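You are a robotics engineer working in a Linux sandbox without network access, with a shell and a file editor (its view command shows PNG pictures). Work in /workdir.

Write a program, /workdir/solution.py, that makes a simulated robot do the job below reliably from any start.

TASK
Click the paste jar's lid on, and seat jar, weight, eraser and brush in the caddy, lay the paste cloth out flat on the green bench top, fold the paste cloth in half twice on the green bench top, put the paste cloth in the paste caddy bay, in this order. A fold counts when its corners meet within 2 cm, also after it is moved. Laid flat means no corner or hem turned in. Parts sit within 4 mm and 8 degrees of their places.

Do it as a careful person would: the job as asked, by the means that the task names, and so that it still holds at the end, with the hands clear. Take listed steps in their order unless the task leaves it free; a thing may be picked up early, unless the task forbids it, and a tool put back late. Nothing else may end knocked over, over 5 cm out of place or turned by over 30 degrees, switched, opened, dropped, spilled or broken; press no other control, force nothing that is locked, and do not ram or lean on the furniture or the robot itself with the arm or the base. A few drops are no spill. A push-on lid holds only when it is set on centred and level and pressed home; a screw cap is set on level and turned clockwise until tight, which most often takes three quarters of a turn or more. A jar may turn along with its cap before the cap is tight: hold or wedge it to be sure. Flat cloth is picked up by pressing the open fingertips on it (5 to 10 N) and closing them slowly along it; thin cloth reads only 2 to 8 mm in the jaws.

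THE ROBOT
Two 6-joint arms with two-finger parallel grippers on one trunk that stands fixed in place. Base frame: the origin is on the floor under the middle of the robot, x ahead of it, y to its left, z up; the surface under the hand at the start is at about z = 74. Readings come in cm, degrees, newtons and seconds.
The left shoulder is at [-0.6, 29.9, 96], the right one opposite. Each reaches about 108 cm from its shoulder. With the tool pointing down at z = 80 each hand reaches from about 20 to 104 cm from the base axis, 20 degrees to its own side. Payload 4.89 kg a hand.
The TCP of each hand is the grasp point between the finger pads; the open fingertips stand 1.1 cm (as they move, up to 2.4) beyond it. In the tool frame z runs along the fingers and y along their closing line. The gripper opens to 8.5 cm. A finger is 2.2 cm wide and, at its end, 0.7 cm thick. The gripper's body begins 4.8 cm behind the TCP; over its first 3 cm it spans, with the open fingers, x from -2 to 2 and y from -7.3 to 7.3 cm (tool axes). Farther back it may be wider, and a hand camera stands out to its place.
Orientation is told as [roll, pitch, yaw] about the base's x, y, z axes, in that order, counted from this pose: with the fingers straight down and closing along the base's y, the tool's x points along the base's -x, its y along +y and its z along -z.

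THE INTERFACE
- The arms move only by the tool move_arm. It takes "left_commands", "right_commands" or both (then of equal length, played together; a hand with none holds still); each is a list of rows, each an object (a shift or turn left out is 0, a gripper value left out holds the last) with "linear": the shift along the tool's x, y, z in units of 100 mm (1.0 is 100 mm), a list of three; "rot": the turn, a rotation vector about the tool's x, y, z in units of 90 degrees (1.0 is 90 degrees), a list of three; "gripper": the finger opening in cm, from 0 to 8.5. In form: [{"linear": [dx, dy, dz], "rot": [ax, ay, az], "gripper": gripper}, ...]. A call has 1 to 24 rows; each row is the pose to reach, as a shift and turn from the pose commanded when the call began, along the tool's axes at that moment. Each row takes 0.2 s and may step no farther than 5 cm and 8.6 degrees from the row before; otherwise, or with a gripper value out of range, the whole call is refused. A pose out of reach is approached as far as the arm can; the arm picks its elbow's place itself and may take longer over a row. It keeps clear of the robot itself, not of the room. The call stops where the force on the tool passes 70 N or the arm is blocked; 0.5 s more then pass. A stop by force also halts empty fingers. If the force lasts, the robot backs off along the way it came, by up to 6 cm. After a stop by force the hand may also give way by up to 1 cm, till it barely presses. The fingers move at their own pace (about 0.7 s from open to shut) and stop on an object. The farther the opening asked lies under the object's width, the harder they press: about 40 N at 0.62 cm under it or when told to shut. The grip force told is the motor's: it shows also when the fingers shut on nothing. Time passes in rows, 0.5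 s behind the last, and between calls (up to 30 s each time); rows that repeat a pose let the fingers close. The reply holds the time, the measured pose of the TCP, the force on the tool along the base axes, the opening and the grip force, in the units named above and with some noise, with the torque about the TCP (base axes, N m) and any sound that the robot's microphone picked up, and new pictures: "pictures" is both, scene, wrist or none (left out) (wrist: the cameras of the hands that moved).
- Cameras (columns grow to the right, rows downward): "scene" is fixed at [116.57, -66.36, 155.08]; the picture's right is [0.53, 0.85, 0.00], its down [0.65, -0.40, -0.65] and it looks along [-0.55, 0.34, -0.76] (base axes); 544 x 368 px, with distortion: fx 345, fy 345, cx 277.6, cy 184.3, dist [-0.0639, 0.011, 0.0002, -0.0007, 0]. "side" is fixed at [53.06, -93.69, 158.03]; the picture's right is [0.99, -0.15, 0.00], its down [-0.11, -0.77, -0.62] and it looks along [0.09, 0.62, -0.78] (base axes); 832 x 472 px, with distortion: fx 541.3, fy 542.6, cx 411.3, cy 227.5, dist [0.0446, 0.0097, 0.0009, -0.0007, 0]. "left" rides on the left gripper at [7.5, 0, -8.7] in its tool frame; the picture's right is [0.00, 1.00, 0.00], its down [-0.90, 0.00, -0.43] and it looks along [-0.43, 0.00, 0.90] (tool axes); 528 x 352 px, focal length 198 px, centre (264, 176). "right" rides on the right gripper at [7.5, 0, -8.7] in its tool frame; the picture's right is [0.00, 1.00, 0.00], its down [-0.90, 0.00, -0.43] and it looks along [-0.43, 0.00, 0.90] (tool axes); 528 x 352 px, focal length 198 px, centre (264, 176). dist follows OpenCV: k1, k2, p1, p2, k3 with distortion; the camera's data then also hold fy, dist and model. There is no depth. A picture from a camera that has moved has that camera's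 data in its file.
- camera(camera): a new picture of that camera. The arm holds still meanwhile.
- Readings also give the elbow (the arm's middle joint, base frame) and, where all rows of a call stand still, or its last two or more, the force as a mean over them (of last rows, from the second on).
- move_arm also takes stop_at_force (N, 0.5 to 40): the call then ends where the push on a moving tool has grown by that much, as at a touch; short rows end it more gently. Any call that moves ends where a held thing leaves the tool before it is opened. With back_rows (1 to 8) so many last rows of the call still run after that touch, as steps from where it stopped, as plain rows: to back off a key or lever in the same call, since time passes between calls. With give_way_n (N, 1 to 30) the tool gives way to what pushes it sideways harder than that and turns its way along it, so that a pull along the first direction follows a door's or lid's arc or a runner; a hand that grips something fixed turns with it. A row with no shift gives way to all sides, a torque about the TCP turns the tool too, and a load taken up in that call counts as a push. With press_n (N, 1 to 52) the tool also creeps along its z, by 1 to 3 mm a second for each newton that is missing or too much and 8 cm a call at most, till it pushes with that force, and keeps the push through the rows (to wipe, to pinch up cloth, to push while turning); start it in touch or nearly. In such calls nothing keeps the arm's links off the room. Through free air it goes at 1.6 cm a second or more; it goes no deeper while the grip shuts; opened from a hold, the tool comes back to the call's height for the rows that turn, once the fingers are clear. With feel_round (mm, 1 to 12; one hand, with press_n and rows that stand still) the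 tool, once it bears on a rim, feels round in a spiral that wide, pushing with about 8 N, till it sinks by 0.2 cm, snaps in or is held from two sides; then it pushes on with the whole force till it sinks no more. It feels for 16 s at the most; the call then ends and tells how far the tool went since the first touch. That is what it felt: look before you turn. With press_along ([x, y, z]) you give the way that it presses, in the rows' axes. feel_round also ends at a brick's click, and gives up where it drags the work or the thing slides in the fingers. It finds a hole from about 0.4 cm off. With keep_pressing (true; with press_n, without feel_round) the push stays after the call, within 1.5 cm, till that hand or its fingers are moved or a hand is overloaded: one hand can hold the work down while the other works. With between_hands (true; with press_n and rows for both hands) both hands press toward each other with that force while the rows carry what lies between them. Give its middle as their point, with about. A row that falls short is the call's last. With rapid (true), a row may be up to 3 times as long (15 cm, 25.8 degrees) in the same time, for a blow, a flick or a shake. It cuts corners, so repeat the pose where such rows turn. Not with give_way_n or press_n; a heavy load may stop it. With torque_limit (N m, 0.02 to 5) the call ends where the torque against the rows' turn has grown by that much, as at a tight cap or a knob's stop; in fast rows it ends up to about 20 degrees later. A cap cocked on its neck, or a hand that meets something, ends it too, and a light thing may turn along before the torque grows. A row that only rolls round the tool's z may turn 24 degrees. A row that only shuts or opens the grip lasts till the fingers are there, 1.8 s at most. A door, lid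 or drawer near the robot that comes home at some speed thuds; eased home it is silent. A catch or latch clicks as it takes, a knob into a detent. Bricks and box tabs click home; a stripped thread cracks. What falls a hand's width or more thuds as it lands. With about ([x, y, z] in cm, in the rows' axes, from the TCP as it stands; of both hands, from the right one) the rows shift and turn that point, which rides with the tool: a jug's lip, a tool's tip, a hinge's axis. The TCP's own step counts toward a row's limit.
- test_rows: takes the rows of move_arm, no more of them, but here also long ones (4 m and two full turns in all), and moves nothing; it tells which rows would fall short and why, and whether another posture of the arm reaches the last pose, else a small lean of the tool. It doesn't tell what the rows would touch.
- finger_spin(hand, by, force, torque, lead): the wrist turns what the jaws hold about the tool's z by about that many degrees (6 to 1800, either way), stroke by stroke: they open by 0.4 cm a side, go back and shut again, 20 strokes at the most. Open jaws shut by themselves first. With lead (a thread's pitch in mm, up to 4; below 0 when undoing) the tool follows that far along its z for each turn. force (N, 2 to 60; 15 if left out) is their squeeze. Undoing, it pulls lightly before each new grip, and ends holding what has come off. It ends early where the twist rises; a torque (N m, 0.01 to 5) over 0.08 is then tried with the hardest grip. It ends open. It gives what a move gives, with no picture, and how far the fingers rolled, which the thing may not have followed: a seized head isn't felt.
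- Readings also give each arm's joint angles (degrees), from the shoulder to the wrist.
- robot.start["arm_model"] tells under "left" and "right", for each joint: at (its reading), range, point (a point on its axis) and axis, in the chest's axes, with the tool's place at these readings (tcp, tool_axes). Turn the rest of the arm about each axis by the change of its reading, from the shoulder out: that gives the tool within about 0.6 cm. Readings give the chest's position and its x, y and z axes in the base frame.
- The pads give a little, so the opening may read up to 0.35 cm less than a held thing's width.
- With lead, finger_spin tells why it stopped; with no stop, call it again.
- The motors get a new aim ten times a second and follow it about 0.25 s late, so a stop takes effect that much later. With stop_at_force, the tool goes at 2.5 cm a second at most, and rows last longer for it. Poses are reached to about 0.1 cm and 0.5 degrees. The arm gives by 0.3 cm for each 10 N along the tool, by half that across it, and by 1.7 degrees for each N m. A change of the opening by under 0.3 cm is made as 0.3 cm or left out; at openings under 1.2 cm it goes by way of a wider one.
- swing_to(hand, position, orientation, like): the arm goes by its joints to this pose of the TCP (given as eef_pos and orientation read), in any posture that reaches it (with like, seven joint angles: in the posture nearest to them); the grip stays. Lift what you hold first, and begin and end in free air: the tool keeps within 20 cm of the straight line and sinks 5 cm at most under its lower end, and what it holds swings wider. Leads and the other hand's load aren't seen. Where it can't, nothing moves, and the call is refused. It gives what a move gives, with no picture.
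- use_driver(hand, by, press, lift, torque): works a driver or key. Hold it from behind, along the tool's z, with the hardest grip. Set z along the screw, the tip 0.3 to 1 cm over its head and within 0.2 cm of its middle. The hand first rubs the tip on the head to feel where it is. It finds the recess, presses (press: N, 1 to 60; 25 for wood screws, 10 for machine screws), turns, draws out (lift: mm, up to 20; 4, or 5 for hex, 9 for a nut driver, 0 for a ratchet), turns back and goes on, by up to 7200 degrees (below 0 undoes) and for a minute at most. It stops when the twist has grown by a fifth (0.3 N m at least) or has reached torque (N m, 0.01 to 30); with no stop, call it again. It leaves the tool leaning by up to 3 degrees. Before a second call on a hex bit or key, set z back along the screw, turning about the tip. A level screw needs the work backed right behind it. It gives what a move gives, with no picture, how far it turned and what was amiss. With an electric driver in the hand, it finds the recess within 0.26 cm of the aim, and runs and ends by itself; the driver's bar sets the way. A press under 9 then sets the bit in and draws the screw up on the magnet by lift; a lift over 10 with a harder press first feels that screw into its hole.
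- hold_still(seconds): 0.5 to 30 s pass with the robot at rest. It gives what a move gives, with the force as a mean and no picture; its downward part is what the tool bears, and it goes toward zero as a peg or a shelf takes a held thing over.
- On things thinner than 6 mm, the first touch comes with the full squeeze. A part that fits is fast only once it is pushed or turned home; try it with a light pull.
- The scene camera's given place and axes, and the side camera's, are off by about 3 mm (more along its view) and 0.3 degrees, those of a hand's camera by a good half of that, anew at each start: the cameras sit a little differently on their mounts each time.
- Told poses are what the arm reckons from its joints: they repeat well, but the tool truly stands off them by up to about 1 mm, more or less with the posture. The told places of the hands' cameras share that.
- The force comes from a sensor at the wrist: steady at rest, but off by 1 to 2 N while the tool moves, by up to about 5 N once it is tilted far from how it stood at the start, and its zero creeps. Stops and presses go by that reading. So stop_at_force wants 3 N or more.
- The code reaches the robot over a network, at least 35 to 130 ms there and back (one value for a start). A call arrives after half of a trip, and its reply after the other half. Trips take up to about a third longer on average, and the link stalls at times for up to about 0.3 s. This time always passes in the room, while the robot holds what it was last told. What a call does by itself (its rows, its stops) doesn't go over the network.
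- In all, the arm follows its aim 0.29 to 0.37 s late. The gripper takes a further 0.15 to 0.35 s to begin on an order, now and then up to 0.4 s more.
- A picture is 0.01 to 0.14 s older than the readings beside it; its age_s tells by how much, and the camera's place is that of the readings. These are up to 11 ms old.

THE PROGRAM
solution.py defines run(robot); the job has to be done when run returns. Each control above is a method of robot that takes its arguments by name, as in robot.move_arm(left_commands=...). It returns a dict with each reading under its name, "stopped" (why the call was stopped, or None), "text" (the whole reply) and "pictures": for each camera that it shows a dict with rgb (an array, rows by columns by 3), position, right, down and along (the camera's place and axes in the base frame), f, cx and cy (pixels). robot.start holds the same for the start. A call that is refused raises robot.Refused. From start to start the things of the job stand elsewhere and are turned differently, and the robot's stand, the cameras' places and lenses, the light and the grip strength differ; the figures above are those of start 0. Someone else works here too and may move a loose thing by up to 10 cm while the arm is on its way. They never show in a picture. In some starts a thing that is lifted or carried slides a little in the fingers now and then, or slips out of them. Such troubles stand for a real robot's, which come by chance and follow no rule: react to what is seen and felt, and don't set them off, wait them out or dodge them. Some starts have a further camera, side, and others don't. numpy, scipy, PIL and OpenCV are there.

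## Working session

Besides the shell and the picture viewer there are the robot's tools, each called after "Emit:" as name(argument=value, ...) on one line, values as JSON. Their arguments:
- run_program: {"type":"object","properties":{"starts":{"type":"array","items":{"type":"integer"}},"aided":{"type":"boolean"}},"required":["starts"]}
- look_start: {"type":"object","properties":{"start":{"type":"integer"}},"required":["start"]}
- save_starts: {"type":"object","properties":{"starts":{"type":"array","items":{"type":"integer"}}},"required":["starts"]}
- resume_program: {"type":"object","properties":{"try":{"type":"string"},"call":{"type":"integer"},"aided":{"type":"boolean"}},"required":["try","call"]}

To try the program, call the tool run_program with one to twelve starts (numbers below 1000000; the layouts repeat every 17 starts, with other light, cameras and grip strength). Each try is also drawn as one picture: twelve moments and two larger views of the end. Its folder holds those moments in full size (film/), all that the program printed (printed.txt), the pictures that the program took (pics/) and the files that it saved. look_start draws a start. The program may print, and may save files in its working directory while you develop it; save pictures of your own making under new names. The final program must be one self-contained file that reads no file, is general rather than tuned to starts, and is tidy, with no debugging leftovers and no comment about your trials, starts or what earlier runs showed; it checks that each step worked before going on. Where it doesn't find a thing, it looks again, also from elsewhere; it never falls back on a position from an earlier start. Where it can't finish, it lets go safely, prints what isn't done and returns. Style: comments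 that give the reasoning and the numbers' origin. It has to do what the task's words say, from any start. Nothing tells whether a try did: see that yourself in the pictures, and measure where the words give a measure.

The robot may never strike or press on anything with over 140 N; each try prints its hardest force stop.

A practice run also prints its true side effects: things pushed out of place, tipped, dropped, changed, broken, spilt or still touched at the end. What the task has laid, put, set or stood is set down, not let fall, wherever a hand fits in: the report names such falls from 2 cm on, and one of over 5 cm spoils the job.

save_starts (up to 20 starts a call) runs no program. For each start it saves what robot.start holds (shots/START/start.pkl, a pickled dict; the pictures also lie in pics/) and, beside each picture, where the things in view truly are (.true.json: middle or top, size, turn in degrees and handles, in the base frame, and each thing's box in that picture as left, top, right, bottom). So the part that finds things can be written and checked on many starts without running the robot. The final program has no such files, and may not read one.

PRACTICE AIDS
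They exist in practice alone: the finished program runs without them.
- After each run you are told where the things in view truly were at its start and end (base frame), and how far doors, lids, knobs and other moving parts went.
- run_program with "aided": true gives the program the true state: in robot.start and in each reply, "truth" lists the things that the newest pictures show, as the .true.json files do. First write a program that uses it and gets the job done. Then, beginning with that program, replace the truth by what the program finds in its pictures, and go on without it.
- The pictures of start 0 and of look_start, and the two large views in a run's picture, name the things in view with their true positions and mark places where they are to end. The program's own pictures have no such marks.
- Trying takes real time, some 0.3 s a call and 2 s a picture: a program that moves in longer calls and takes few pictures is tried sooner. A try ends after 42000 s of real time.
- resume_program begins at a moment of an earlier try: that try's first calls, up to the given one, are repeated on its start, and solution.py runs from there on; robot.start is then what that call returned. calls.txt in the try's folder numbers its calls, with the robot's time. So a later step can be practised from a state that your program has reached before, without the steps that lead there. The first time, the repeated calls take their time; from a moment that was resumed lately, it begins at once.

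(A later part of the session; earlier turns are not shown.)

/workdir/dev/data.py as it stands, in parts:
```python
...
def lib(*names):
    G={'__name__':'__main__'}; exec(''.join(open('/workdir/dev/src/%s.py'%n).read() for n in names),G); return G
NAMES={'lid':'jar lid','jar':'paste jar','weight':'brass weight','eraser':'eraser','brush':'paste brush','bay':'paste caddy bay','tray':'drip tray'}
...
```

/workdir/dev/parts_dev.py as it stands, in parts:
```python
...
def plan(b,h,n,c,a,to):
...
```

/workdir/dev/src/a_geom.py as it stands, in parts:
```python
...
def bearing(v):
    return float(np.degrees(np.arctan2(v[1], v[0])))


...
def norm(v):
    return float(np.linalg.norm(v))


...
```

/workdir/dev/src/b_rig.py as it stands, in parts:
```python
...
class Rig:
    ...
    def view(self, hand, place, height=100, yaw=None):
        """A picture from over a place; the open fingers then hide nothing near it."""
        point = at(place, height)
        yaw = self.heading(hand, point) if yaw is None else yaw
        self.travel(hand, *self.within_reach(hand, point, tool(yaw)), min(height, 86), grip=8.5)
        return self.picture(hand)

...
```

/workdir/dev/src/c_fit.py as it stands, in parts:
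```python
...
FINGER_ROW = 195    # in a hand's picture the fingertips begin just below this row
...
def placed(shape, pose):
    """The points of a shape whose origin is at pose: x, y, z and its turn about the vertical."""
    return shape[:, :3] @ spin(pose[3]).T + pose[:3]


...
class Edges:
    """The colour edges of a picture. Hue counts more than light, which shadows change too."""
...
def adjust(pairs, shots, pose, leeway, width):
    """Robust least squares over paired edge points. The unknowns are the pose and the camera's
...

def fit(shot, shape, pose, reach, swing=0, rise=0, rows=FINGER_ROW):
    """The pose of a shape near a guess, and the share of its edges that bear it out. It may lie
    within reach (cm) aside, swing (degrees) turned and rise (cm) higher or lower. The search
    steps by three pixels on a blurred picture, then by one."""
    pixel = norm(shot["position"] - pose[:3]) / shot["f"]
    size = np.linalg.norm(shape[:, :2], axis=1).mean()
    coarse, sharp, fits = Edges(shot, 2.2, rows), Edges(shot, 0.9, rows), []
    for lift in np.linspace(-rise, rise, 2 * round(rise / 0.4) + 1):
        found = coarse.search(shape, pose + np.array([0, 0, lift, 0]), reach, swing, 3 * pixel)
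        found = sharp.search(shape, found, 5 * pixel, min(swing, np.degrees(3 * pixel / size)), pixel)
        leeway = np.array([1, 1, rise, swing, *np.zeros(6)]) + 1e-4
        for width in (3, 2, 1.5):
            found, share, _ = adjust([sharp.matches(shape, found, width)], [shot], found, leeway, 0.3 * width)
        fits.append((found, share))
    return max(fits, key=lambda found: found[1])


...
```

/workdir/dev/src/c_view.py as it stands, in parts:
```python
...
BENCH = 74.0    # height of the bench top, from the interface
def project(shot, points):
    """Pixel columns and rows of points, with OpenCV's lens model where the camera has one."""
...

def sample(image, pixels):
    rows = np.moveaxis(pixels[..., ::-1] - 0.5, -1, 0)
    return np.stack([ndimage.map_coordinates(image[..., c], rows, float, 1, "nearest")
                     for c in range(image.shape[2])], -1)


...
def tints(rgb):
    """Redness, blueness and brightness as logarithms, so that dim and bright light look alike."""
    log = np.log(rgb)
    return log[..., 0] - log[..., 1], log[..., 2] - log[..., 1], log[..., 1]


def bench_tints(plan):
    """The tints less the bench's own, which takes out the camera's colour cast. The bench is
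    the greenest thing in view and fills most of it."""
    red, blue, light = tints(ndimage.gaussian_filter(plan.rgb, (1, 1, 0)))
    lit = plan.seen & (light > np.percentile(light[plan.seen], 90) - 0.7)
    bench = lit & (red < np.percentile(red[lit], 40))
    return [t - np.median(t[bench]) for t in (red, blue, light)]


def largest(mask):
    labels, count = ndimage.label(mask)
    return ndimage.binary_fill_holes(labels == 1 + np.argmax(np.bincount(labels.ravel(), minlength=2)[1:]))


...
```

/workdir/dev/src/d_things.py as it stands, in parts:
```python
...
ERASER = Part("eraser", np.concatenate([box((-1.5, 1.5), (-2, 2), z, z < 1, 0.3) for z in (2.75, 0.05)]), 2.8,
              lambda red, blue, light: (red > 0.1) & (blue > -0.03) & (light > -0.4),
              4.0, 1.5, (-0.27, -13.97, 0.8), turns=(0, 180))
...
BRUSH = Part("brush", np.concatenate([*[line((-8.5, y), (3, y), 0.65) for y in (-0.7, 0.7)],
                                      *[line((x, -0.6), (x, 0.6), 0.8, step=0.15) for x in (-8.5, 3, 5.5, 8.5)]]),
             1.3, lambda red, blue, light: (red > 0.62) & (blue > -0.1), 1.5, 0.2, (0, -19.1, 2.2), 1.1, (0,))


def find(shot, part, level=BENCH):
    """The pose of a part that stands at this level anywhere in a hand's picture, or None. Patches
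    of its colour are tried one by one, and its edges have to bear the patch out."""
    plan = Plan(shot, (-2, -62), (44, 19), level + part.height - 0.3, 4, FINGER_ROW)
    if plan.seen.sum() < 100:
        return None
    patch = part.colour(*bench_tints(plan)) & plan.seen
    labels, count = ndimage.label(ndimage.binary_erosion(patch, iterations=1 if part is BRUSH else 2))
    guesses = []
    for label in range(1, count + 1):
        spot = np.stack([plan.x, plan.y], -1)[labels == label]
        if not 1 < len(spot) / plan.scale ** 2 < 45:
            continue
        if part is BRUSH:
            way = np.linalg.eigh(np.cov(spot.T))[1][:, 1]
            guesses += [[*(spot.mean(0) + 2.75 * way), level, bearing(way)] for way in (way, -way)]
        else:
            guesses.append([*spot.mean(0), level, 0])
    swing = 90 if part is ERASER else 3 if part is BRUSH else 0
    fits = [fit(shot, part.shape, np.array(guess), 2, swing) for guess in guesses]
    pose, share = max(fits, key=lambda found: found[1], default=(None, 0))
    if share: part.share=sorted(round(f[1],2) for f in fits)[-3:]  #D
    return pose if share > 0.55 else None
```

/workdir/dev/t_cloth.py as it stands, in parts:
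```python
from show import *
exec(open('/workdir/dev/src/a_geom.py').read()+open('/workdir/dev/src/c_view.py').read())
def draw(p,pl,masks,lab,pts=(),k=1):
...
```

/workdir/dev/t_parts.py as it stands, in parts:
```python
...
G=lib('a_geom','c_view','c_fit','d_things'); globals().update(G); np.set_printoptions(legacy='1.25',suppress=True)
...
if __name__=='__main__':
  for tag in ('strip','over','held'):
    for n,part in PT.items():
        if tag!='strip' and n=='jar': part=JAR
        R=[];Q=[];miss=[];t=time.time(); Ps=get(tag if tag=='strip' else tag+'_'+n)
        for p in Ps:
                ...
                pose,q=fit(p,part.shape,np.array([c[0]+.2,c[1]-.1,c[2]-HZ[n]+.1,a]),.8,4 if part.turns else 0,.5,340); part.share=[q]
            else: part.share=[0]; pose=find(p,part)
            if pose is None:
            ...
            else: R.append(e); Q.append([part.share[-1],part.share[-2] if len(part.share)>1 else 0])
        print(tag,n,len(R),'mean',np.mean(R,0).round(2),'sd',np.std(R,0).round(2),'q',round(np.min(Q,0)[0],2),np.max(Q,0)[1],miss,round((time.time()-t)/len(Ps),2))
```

```bash
cd /workdir && python - <<'E'
p='dev/src/d_things.py'; s=open(p).read()
a=s.index("def find(")
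s=s[:a]+'''class Sight:
    """A hand's picture, sorted by colour into the green bench and the things on it."""

    def __init__(self, shot):
        self.shot = shot
        self.tints = tints_off_bench(shot["rgb"][:FINGER_ROW] + 1.0)
        self.things = (self.tints[0] > 0.12) | (np.abs(self.tints[1]) > 0.25)

    def outline_of(self, part, pose):
        return cv2.convexHull(np.int32(project(self.shot, placed(part.shape, pose)).clip(-500, 1000)))

    def body(self, part, pose):
        return cv2.fillConvexPoly(np.zeros(self.things.shape, np.uint8), self.outline_of(part, pose), 1)

    def shows(self, part, pose):
        """Whether the part's colour fills a good share of its outline at this pose."""
        body = self.body(part, pose) > 0
        return body.any() and part.colour(*self.tints)[body].mean() > 0.3

    def match(self, part, pose):
        """Shifts the part's outline by up to 2 cm to where it is filled with a thing of the right
        colour and has bench around it. Returns a score from 0 to 1 and the pose."""
        body = self.body(part, pose)
        if body.sum() < 0.6 * cv2.contourArea(self.outline_of(part, pose)) or not body.any():
            return 0, pose
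        rim = cv2.dilate(body, np.ones((9, 9), np.uint8)) - body
        left, top, width, height = cv2.boundingRect(rim | body)
        reach = round(2 * self.shot["f"] / norm(self.shot["position"] - pose[:3]))

        def mean(image, mask):
            window = np.pad(image, reach, "edge")[top:top + height + 2 * reach, left:left + width + 2 * reach]
            mask = np.float32(mask[top:top + height, left:left + width])
            return cv2.matchTemplate(np.float32(window), mask / mask.sum(), cv2.TM_CCORR)

        scores = (mean(self.things, body) ** 2 - mean(self.things, rim)) * np.minimum(
            mean(part.colour(*self.tints), body) / 0.45, 1)
        middle = pose[:3] + [0, 0, part.height / 2]
        shift = np.array(np.unravel_index(scores.argmax(), scores.shape)[::-1]) - reach
        moved = on_level(self.shot, project(self.shot, middle) + shift, middle[2])
        return scores.max(), np.array([*moved, *pose[2:]])

    def find(self, part):
        """The pose of a part that stands on the bench, or None. Each patch of its colour is
        tried; the best is then fitted to the edges."""
        labels, count = ndimage.label(ndimage.binary_erosion(part.colour(*self.tints)))
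        guesses = []
        for label in np.flatnonzero(np.bincount(labels.ravel())[1:] > 15) + 1:
            spot = on_level(self.shot, np.argwhere(labels == label)[:, ::-1] + 0.5, BENCH + 0.7 * part.height)
            spread, ways = np.linalg.eigh(np.cov(spot.T))
            centre, way = spot.mean(0), ways[:, 1]
            if spread[1] > 25 or not (-2 < centre[0] < 50 and -70 < centre[1] < 19):
                continue
            if part is BRUSH:
                guesses += [[*(centre + 2.75 * way), BENCH, bearing(way)] for way in (way, -way)]
            else:
                guesses += [[*centre, BENCH, turn] for turn in (range(0, 180, 10) if part.turns else [0])]
        matches = [self.match(part, np.array(guess)) for guess in guesses]
        score, pose = max(matches, key=lambda match: match[0], default=(0, None))
        part.share=[round(float(max([m[0] for m in matches if norm(m[1][:2]-pose[:2])>2]+[0])),2),round(float(score),2)]  #D
        if score < 0.45:
            return None
        return settle(Edges(self.shot), part.shape, self.match(part, pose)[1], 10 if part.turns else 0)[0]

    def clutter(self, part, pose):
        """Places within 10 cm of a part where something else is on the bench."""
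        others = ndimage.binary_opening(self.things) & (cv2.dilate(self.body(part, pose), np.ones((9, 9), np.uint8)) == 0)
        places = on_level(self.shot, np.argwhere(others)[::3, ::-1] + 0.5, BENCH + 1.5)
        return places[(np.linalg.norm(places - pose[:2], axis=1) < 10) & (places[:, 0] > 1.5)]
'''
s=s.replace("(red > 0.62) & (blue > -0.1)","(red > 0.45) & (blue > -0.08) & (light < red - 0.55)")
s=s.replace("(red > 0.1) & (blue > -0.03) & (light > -0.4)","(red > 0.1) & (blue > -0.03) & (light > -0.8)")
open(p,'w').write(s)
p='dev/src/c_fit.py'; s=open(p).read()
s=s.replace('''        leeway = np.array([1, 1, rise, swing, *np.zeros(6)]) + 1e-4
        for width in (3, 2, 1.5):
            found, share, _ = adjust([sharp.matches(shape, found, width)], [shot], found, leeway, 0.3 * width)
        fits.append((found, share))
''','''        fits.append(settle(sharp, shape, found, swing, rise))
''')
s=s.replace('''def fit(shot''','''def settle(edges, shape, pose, swing, rise=0):
    """Draws a pose that is right to about two pixels onto the edges."""
    leeway = np.array([1, 1, rise, swing, *np.zeros(6)]) + 1e-4
    for width in (3, 2, 1.5):
        pose, share, _ = adjust([edges.matches(shape, pose, width)], [edges.shot], pose, leeway, 0.3 * width)
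    return pose, share


def fit(shot''')
open(p,'w').write(s)
p='dev/src/c_view.py'; s=open(p).read()
s=s.replace('''def sample(image''','''def on_level(shot, pixels, z):
    """Where the rays through these pixels of a hand's camera meet the level z."""
    x, y = np.moveaxis((pixels - np.array([shot["cx"], shot["cy"]])) / shot["f"], -1, 0)
    rays = shot["along"] + x[..., None] * shot["right"] + y[..., None] * shot["down"]
    return shot["position"][:2] + rays[..., :2] * (z - shot["position"][2]) / np.minimum(rays[..., 2:], -1e-3)


def sample(image''')
a=s.index("def bench_tints"); b=s.index("def largest")
s=s[:a]+'''def tints_off_bench(rgb, seen=True):
    """The tints less the bench's own, which takes out the camera's colour cast. The bench is
    the greenest thing in view."""
    red, blue, light = tints(ndimage.gaussian_filter(rgb, (0.8, 0.8, 0)))
    seen = np.broadcast_to(seen, red.shape)
    lit = seen & (light > np.percentile(light[seen], 90) - 0.7)
    green = red + blue
    bench = lit & (red < np.percentile(red[lit & (green < np.percentile(green[lit], 60))], 10) + 0.06)
    return [t - np.median(t[bench]) for t in (red, blue, light)]


'''+s[b:]
s=s.replace("bench_tints(plan)","tints_off_bench(plan.rgb, plan.seen)")
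open(p,'w').write(s)
p='dev/data.py'; s=open(p).read(); s=s.replace("G); return G","G); del G['__name__']; return G"); open(p,'w').write(s)
p='dev/t_parts.py'; s=open(p).read(); s=s.replace("('strip','over','held')","('strip','over')").replace("pose=find(p,part)","pose=Sight(p).find(part)").replace("else tag+'_'+n)","else tag+'_'+n,('011','019'))").replace("miss,round","miss[:5],round"); open(p,'w').write(s)
E
python dev/t_parts.py
```

```text
strip lid 34 mean [0.02 0.01 0.   0.  ] sd [0.1  0.09 0.   0.  ] q 0.75 0.63 [] 0.04
strip jar 26 mean [0.01 0.01 0.   0.  ] sd [0.19 0.14 0.   0.  ] q 0.52 0.47 [] 0.07
strip weight 30 mean [-0.02 -0.02  0.05  0.  ] sd [0.15 0.11 0.   0.  ] q 0.53 0.15 [] 0.04
strip eraser 27 mean [ 0.02 -0.03  0.    0.09] sd [0.06 0.11 0.   0.58] q 0.76 0.79 [('0/p002_strip', 'WRONG', [25.6, 37.9, -0.0, 39.6], [0.47, 0.5]), ('0/p002_strip', 'WRONG', [25.8, 37.8, -0.0, 83.0], [0.49, 0.51]), ('4/p002_strip', 'WRONG', [0.8, 0.9, -0.0, -54.2], [0.58, 0.7]), ('8/p002_strip', 'WRONG', [29.5, 15.6, -0.0, -6.9], [0.47, 0.49]), ('8/p002_strip', 'WRONG', [29.2, 15.4, -0.0, 9.7], [0.29, 0.49])] 0.26
strip brush 27 mean [ 0.02  0.06  0.05 -0.06] sd [0.12 0.19 0.   0.32] q 0.66 0.76 [('1/p001_strip', 'WRONG', [1.1, 4.5, 0.1, 179.5], [0.65, 0.68]), ('4/p002_strip', 'WRONG', [-3.1, -2.3, 0.0, 179.9], [0.81, 0.82]), ('9/p002_strip', 'WRONG', [-3.4, -3.4, 0.1, 179.9], [0.82, 0.84]), ('13/p002_strip', 'WRONG', [1.7, 0.0, 0.1, 2.0], [0.0, 0.46])] 0.04
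over lid 19 mean [ 0.03 -0.04  0.    0.  ] sd [0.06 0.06 0.   0.  ] q 0.91 0.4 [] 0.05
over jar 16 mean [-0.   -0.04  0.    0.  ] sd [0.07 0.06 0.   0.  ] q 0.78 0.0 [('1/p009_over_jar', [262.0, 165.0], [0.04, 0.24]), ('5/p009_over_jar', [266.0, 168.0], [0.0, 0.04]), ('10/p009_over_jar', [263.0, 166.0], [0.04, 0.3])] 0.04
over weight 19 mean [-0.06 -0.05  0.05  0.  ] sd [0.1  0.06 0.   0.  ] q 0.79 0.08 [] 0.05
over eraser 19 mean [ 0.07 -0.03  0.   -0.2 ] sd [0.05 0.08 0.   0.39] q 0.64 0.62 [] 0.23
over brush 9 mean [-0.23  0.04  0.05 -0.05] sd [0.14 0.02 0.   0.23] q 0.76 0.52 [('0/p018_over_brush', 'WRONG', [5.0, 0.0, 0.1, 179.4], [0.6, 0.71]), ('0/p011_over_brush', 'WRONG', [7.8, -0.2, 0.0, 179.4], [0.65, 0.74]), ('1/p018_over_brush', 'WRONG', [5.4, 0.1, 0.1, -179.7], [0.56, 0.73]), ('2/p018_over_brush', 'WRONG', [4.9, 0.0, 0.1, -179.4], [0.64, 0.8]), ('3/p018_over_brush', 'WRONG', [5.5, -0.2, 0.1, 179.5], [0.35, 0.66])] 0.05
```

```bash
cd /workdir; ls; ls dev dev/src; cat mk.sh; wc -l dev/src/*.py dev/*.py
```

```text
__pycache__
dev
mk.sh
pics
runs
shots
solution.py
start0
dev:
base.py
cl.py
data.py
dry.py
e1.py
e2.py
e3.py
e4.py
e5.py
e6.py
e7.py
e8.py
e9.py
e_cloth_pinch.py
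fake.py
kin.py
m1.png
m2.png
mont.py
parts_dev.py
show.py
src
t_caddy.py
t_cloth.py
t_parts.py
u.py

dev/src:
a_geom.py
b_rig.py
c_fit.py
c_view.py
d_things.py
e_cloth.py
x_dev.py
#!/bin/bash
cd /workdir; cat "$@" > solution.py; python3 -m py_compile solution.py
    60 dev/src/a_geom.py
   215 dev/src/b_rig.py
   142 dev/src/c_fit.py
    96 dev/src/c_view.py
   116 dev/src/d_things.py
   226 dev/src/e_cloth.py
    36 dev/src/x_dev.py
   139 dev/base.py
    79 dev/cl.py
    23 dev/data.py
    18 dev/dry.py
    34 dev/e1.py
    81 dev/e2.py
    35 dev/e3.py
    35 dev/e4.py
    56 dev/e5.py
    57 dev/e6.py
    40 dev/e7.py
    24 dev/e8.py
    60 dev/e9.py
   224 dev/e_cloth_pinch.py
    24 dev/fake.py
    14 dev/kin.py
    19 dev/mont.py
    60 dev/parts_dev.py
    54 dev/show.py
    30 dev/t_caddy.py
    15 dev/t_cloth.py
    27 dev/t_parts.py
    32 dev/u.py
  2071 total
```

```bash
cd /workdir; cat dev/src/a_geom.py dev/src/b_rig.py
```

```text
from dataclasses import dataclass
from typing import Callable

import cv2
import numpy as np
from scipy import ndimage
from scipy.optimize import least_squares
from scipy.spatial.transform import Rotation

# ---------------------------------------------------------------- geometry

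DOWN = np.diag([-1.0, 1.0, -1.0])   # tool axes at orientation [0, 0, 0], from the interface


def wrap(a, period=360):
    return (a + period / 2) % period - period / 2


def bearing(v):
    return float(np.degrees(np.arctan2(v[1], v[0])))


def unit(a):
    return np.array([np.cos(np.radians(a)), np.sin(np.radians(a))])


def norm(v):
    return float(np.linalg.norm(v))


def at(xy, z):
    return np.array([xy[0], xy[1], z], float)


def spin(a):
    return Rotation.from_euler("z", a, degrees=True).as_matrix()


def turned(xy, a):
    return np.asarray(xy, float) @ spin(a)[:2, :2].T


def tool(yaw, lean=(0.0, 0.0)):
    """Tool axes. The jaws close along yaw + 90 and the camera sits at yaw + 180; lean is a
    level vector, in degrees, that tells where the fingers point off the vertical."""
    tip = Rotation.from_rotvec([lean[1], -lean[0], 0.0], degrees=True).as_matrix()
    return tip @ spin(yaw) @ DOWN


def yaw_and_lean(axes):
    z = axes[:, 2]
    off = norm(z[:2])
    lean = z[:2] / max(off, 1e-9) * np.degrees(np.arctan2(off, -z[2]))
    upright = (tool(0, lean) @ DOWN).T @ axes
    return bearing(-upright[:, 0]), lean


def tip_length(opening):
    """How far the fingertips stand beyond the TCP: the jaws swing on links (felt on the bench)."""
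    return float(np.interp(opening, [0, 3, 5, 7, 8.5], [2.4, 2.35, 2.15, 1.7, 1.1]))


# ---------------------------------------------------------------- the arms

OTHER = {"left": "right", "right": "left"}


class Trouble(Exception):
    """A step that could not be done; the message says which."""


class Rig:
    """The robot, commanded by absolute poses (TCP, tool axes) in a frame of the caller's choice."""

    # Lengths from robot.start["arm_model"]: TCP to wrist, the wrist's two offsets, and the
    # 81.7 cm of upper arm plus forearm, less a margin that keeps the elbow from locking.
    HAND, SIDE_OFFSET, WRIST_OFFSET, SPAN = 24.2, 13.4, 10.0, 80.3

    def __init__(self, robot):
        self.robot = robot
        self.last = dict(robot.start)
        self.origin, self.axes = np.zeros(3), np.eye(3)

    def local(self, point):
        return (np.asarray(point, float) - self.origin) @ self.axes

    def shoulder(self, hand):
        in_chest = np.array(self.robot.start["arm_model"][hand]["point"][0])
        return self.local(self.robot.start["chest position"] + in_chest @ self.robot.start["chest axes"])

    def pose(self, hand):
        turn = Rotation.from_euler("xyz", self.last[hand + "_orientation"], degrees=True)
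        return self.local(self.last[hand + "_eef_pos"]), self.axes.T @ turn.as_matrix() @ DOWN

    def width(self, hand):
        return self.last[hand + "_grip_width"]

    def call(self, control, **arguments):
        reply = getattr(self.robot, control)(**arguments)
        self.last.update(reply)
        return reply

    # -- reach

    def heading(self, hand, point, axes=DOWN):
        """Bearing of the arm's plane, which passes the wrist on the outer side."""
        wrist = point - self.HAND * axes[:, 2] - self.shoulder(hand)
        aside = np.degrees(np.arcsin(min(1.0, self.SIDE_OFFSET / norm(wrist[:2]))))
        return bearing(wrist) + (aside if hand == "left" else -aside)

    def wrist(self, hand, point, axes):
        """The three wrist joints, from the hand toward the forearm."""
        left = at(unit(self.heading(hand, point, axes) + 90), 0)
        link = np.cross(axes[:, 2], left)
        last = point - self.HAND * axes[:, 2]
        middle = last - self.WRIST_OFFSET * link / norm(link)
        return last, middle, middle + self.SIDE_OFFSET * left * (1 if hand == "left" else -1)

    def stretch(self, hand, point, axes):
        """The distance that upper arm and forearm must span for this pose."""
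        return norm(self.wrist(hand, point, axes)[2] - self.shoulder(hand))

    def gap(self, poses):
        """The least distance between the middle lines of the two hands and wrists."""
        lines = []
        for hand, (point, axes) in poses.items():
            joints = [point + axes @ [4, 0, -8.7], point - 4.8 * axes[:, 2], *self.wrist(hand, point, axes)]
            lines.append(np.concatenate([np.linspace(a, b, 8) for a, b in zip(joints, joints[1:])]))
        return np.linalg.norm(lines[0][:, None] - lines[1], axis=-1).min()

    def outward(self, hand, point):
        return bearing(np.asarray(point)[:2] - self.shoulder(hand)[:2])

    def least_lean(self, hand, points, yaw, toward=None):
        """The smallest lean toward this bearing that brings all points within reach."""
        points = np.atleast_2d(points)
        way = unit(self.outward(hand, points.mean(0)) if toward is None else toward)
        for size in range(0, 60, 2):
            if all(self.stretch(hand, p, tool(yaw, size * way)) < self.SPAN for p in points):
                break
        return size * way

    def level_jaws(self, hand, tip, yaw, opening=0.0, spare=0.0, beside=None):
        """A pose with the fingertips at tip. It leans, for reach and to keep clear of the other
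        hand's pose beside it, only about the closing line, so that both tips stay equally low.
        1.1 cm is half a finger's width; the robot refuses gaps under 10.3 cm."""
        way = unit(yaw) * np.sign(unit(yaw) @ unit(self.outward(hand, tip)))
        for size in range(0, 46, 2):
            axes = tool(yaw, size * way)
            point = tip - tip_length(opening) * axes[:, 2] + [0, 0, 1.1 * abs(axes[2, 0])]
            if self.stretch(hand, point, axes) < self.SPAN - spare and (
                    beside is None or self.gap({hand: (point, axes), OTHER[hand]: beside}) > 13):
                break
        return point, axes

    def pair(self, left, right, opening=0.0, spare=0.0):
        """Poses of both hands, fingertips at these places, closing across the line between them."""
        yaw = bearing(right - left)
        pose = self.level_jaws("right", right, yaw, opening, spare)
        return {"right": pose, "left": self.level_jaws("left", left, yaw, opening, spare, pose)}

    def reaching(self, hand, point, yaw, toward=None):
        point = np.asarray(point, float)
        return point, tool(yaw, self.least_lean(hand, point, yaw, toward))

    def facing(self, hand, point, line):
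        """Of the two yaws along this line, the one with the camera on the robot's side."""
        ahead = self.heading(hand, at(point, 80))
        return ahead + wrap(line - ahead, 180)

    # -- motion

    def _yaw_change(self, hand, start, end):
        """The last joint stops at 175 degrees from the arm's heading, so go round the other way."""
        headings = [self.heading(hand, *pose) for pose in (start, end)]
        rolls = [wrap(yaw_and_lean(pose[1])[0] - h) for pose, h in zip((start, end), headings)]
        return rolls[1] - rolls[0] + wrap(headings[1] - headings[0])

    def _sample(self, paths, step, turn):
        """Cuts the hands' ways into equally many poses, no farther apart than step and turn."""
        now = {hand: self.pose(hand) for hand in paths}
        poses = {hand: [] for hand in paths}
        for goals in zip(*paths.values()):
            legs, count = {}, 1
            for hand, (point, axes) in zip(paths, goals):
                start = now[hand]
                now[hand] = end = (np.asarray(point, float), start[1] if axes is None else axes)
                (yaw, lean), (_, end_lean) = yaw_and_lean(start[1]), yaw_and_lean(end[1])
                swing = self._yaw_change(hand, start, end)
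                legs[hand] = start[0], end[0] - start[0], yaw, swing, lean, end_lean - lean
                need = max(norm(end[0] - start[0]) / step, (abs(swing) + norm(end_lean - lean)) / turn)
                count = max(count, int(np.ceil(need)))
            for hand, (p, shift, yaw, swing, lean, tip) in legs.items():
                poses[hand] += [(p + s * shift, tool(yaw + s * swing, lean + s * tip))
                                for s in np.arange(1, count + 1) / count]
        return poses

    def move(self, paths, step=4.5, turn=8.0, grip=None, **options):
        """Moves each hand of paths through its list of (point, axes or None to keep them)."""
        poses = self._sample(paths, step, turn)
        for first in range(0, len(next(iter(poses.values()))), 24):
            for hand in paths:
                here, frame = self.pose(hand)
                options[hand + "_commands"] = [
                    {"linear": ((point - here) @ frame / 10).tolist(),
                     "rot": (Rotation.from_matrix(frame.T @ axes).as_rotvec(degrees=True) / 90).tolist(),
                     **({} if grip is None else {"gripper": float(grip)})}
                    for point, axes in poses[hand][first:first + 24]]
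            reply = self.call("move_arm", **options)
            if reply["stopped"]:
                if "stop_at_force" in options:
                    break
                raise Trouble(reply["stopped"].split(";")[0])
            for hand in paths:
                point, axes = poses[hand][first:first + 24][-1]
                if "press_n" not in options and norm(self.pose(hand)[0] - point) > 1.5:
                    raise Trouble(f"the {hand} hand could not get where it was needed")
        return reply

    def go(self, hand, *path, **options):
        return self.move({hand: path}, **options)

    def shift(self, hand, by, **options):
        return self.go(hand, (self.pose(hand)[0] + by, None), **options)

    def grip(self, hands, opening, **options):
        """Two rows that stand still, so that the fingers arrive."""
        for hand in [hands] if isinstance(hands, str) else hands:
            options[hand + "_commands"] = [{"gripper": float(opening)}] * 2
        return self.call("move_arm", **options)

    def travel(self, hand, point, axes, clear, **options):
        """Goes up to the height clear, across, and down to the pose."""
        here, now = self.pose(hand)
        path = [self.within_reach(hand, at(here, clear), now)] if here[2] < clear - 0.5 else []
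        if point[2] < clear - 0.5:
            path.append(self.within_reach(hand, at(point, clear), axes))
        return self.go(hand, *path, (point, axes), **options)

    def within_reach(self, hand, point, axes):
        """The pose, drawn toward the shoulder as far as need be."""
        point = np.array(point, float)
        while self.stretch(hand, point, axes) > self.SPAN:
            point[:2] -= 0.5 * unit(self.outward(hand, point))
        return point, axes

    def rise(self, hands, by, **options):
        """Up, and back toward the shoulder where the arm would run out of reach."""
        return self.move({hand: [self.within_reach(hand, self.pose(hand)[0] + [0, 0, by], self.pose(hand)[1])]
                          for hand in ([hands] if isinstance(hands, str) else hands)}, **options)

    def park(self, hand):
        """Drawn back and 26 cm up, a little to the hand's own side of the work."""
        away = self.outward(hand, (11, -50)) + (25 if hand == "left" else -25)
        point = at(self.shoulder(hand)[:2] + 40 * unit(away), 100)
        if norm(point - self.pose(hand)[0]) > 2:
            self.travel(hand, point, tool(self.heading(hand, point)), 92)

    def view(self, hand, place, height=100, yaw=None):
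        """A picture from over a place; the open fingers then hide nothing near it."""
        point = at(place, height)
        yaw = self.heading(hand, point) if yaw is None else yaw
        self.travel(hand, *self.within_reach(hand, point, tool(yaw)), min(height, 86), grip=8.5)
        return self.picture(hand)

    def plumb(self, hand):
        """Straight down, in the tool's axes."""
        return (-self.pose(hand)[1][2]).tolist()

    def picture(self, camera):
        shot = dict(self.call("camera", camera=camera)["pictures"][camera])
        shot["position"] = self.local(shot["position"])
        for axis in ("right", "down", "along"):
            shot[axis] = np.asarray(shot[axis]) @ self.axes
        return shot
```

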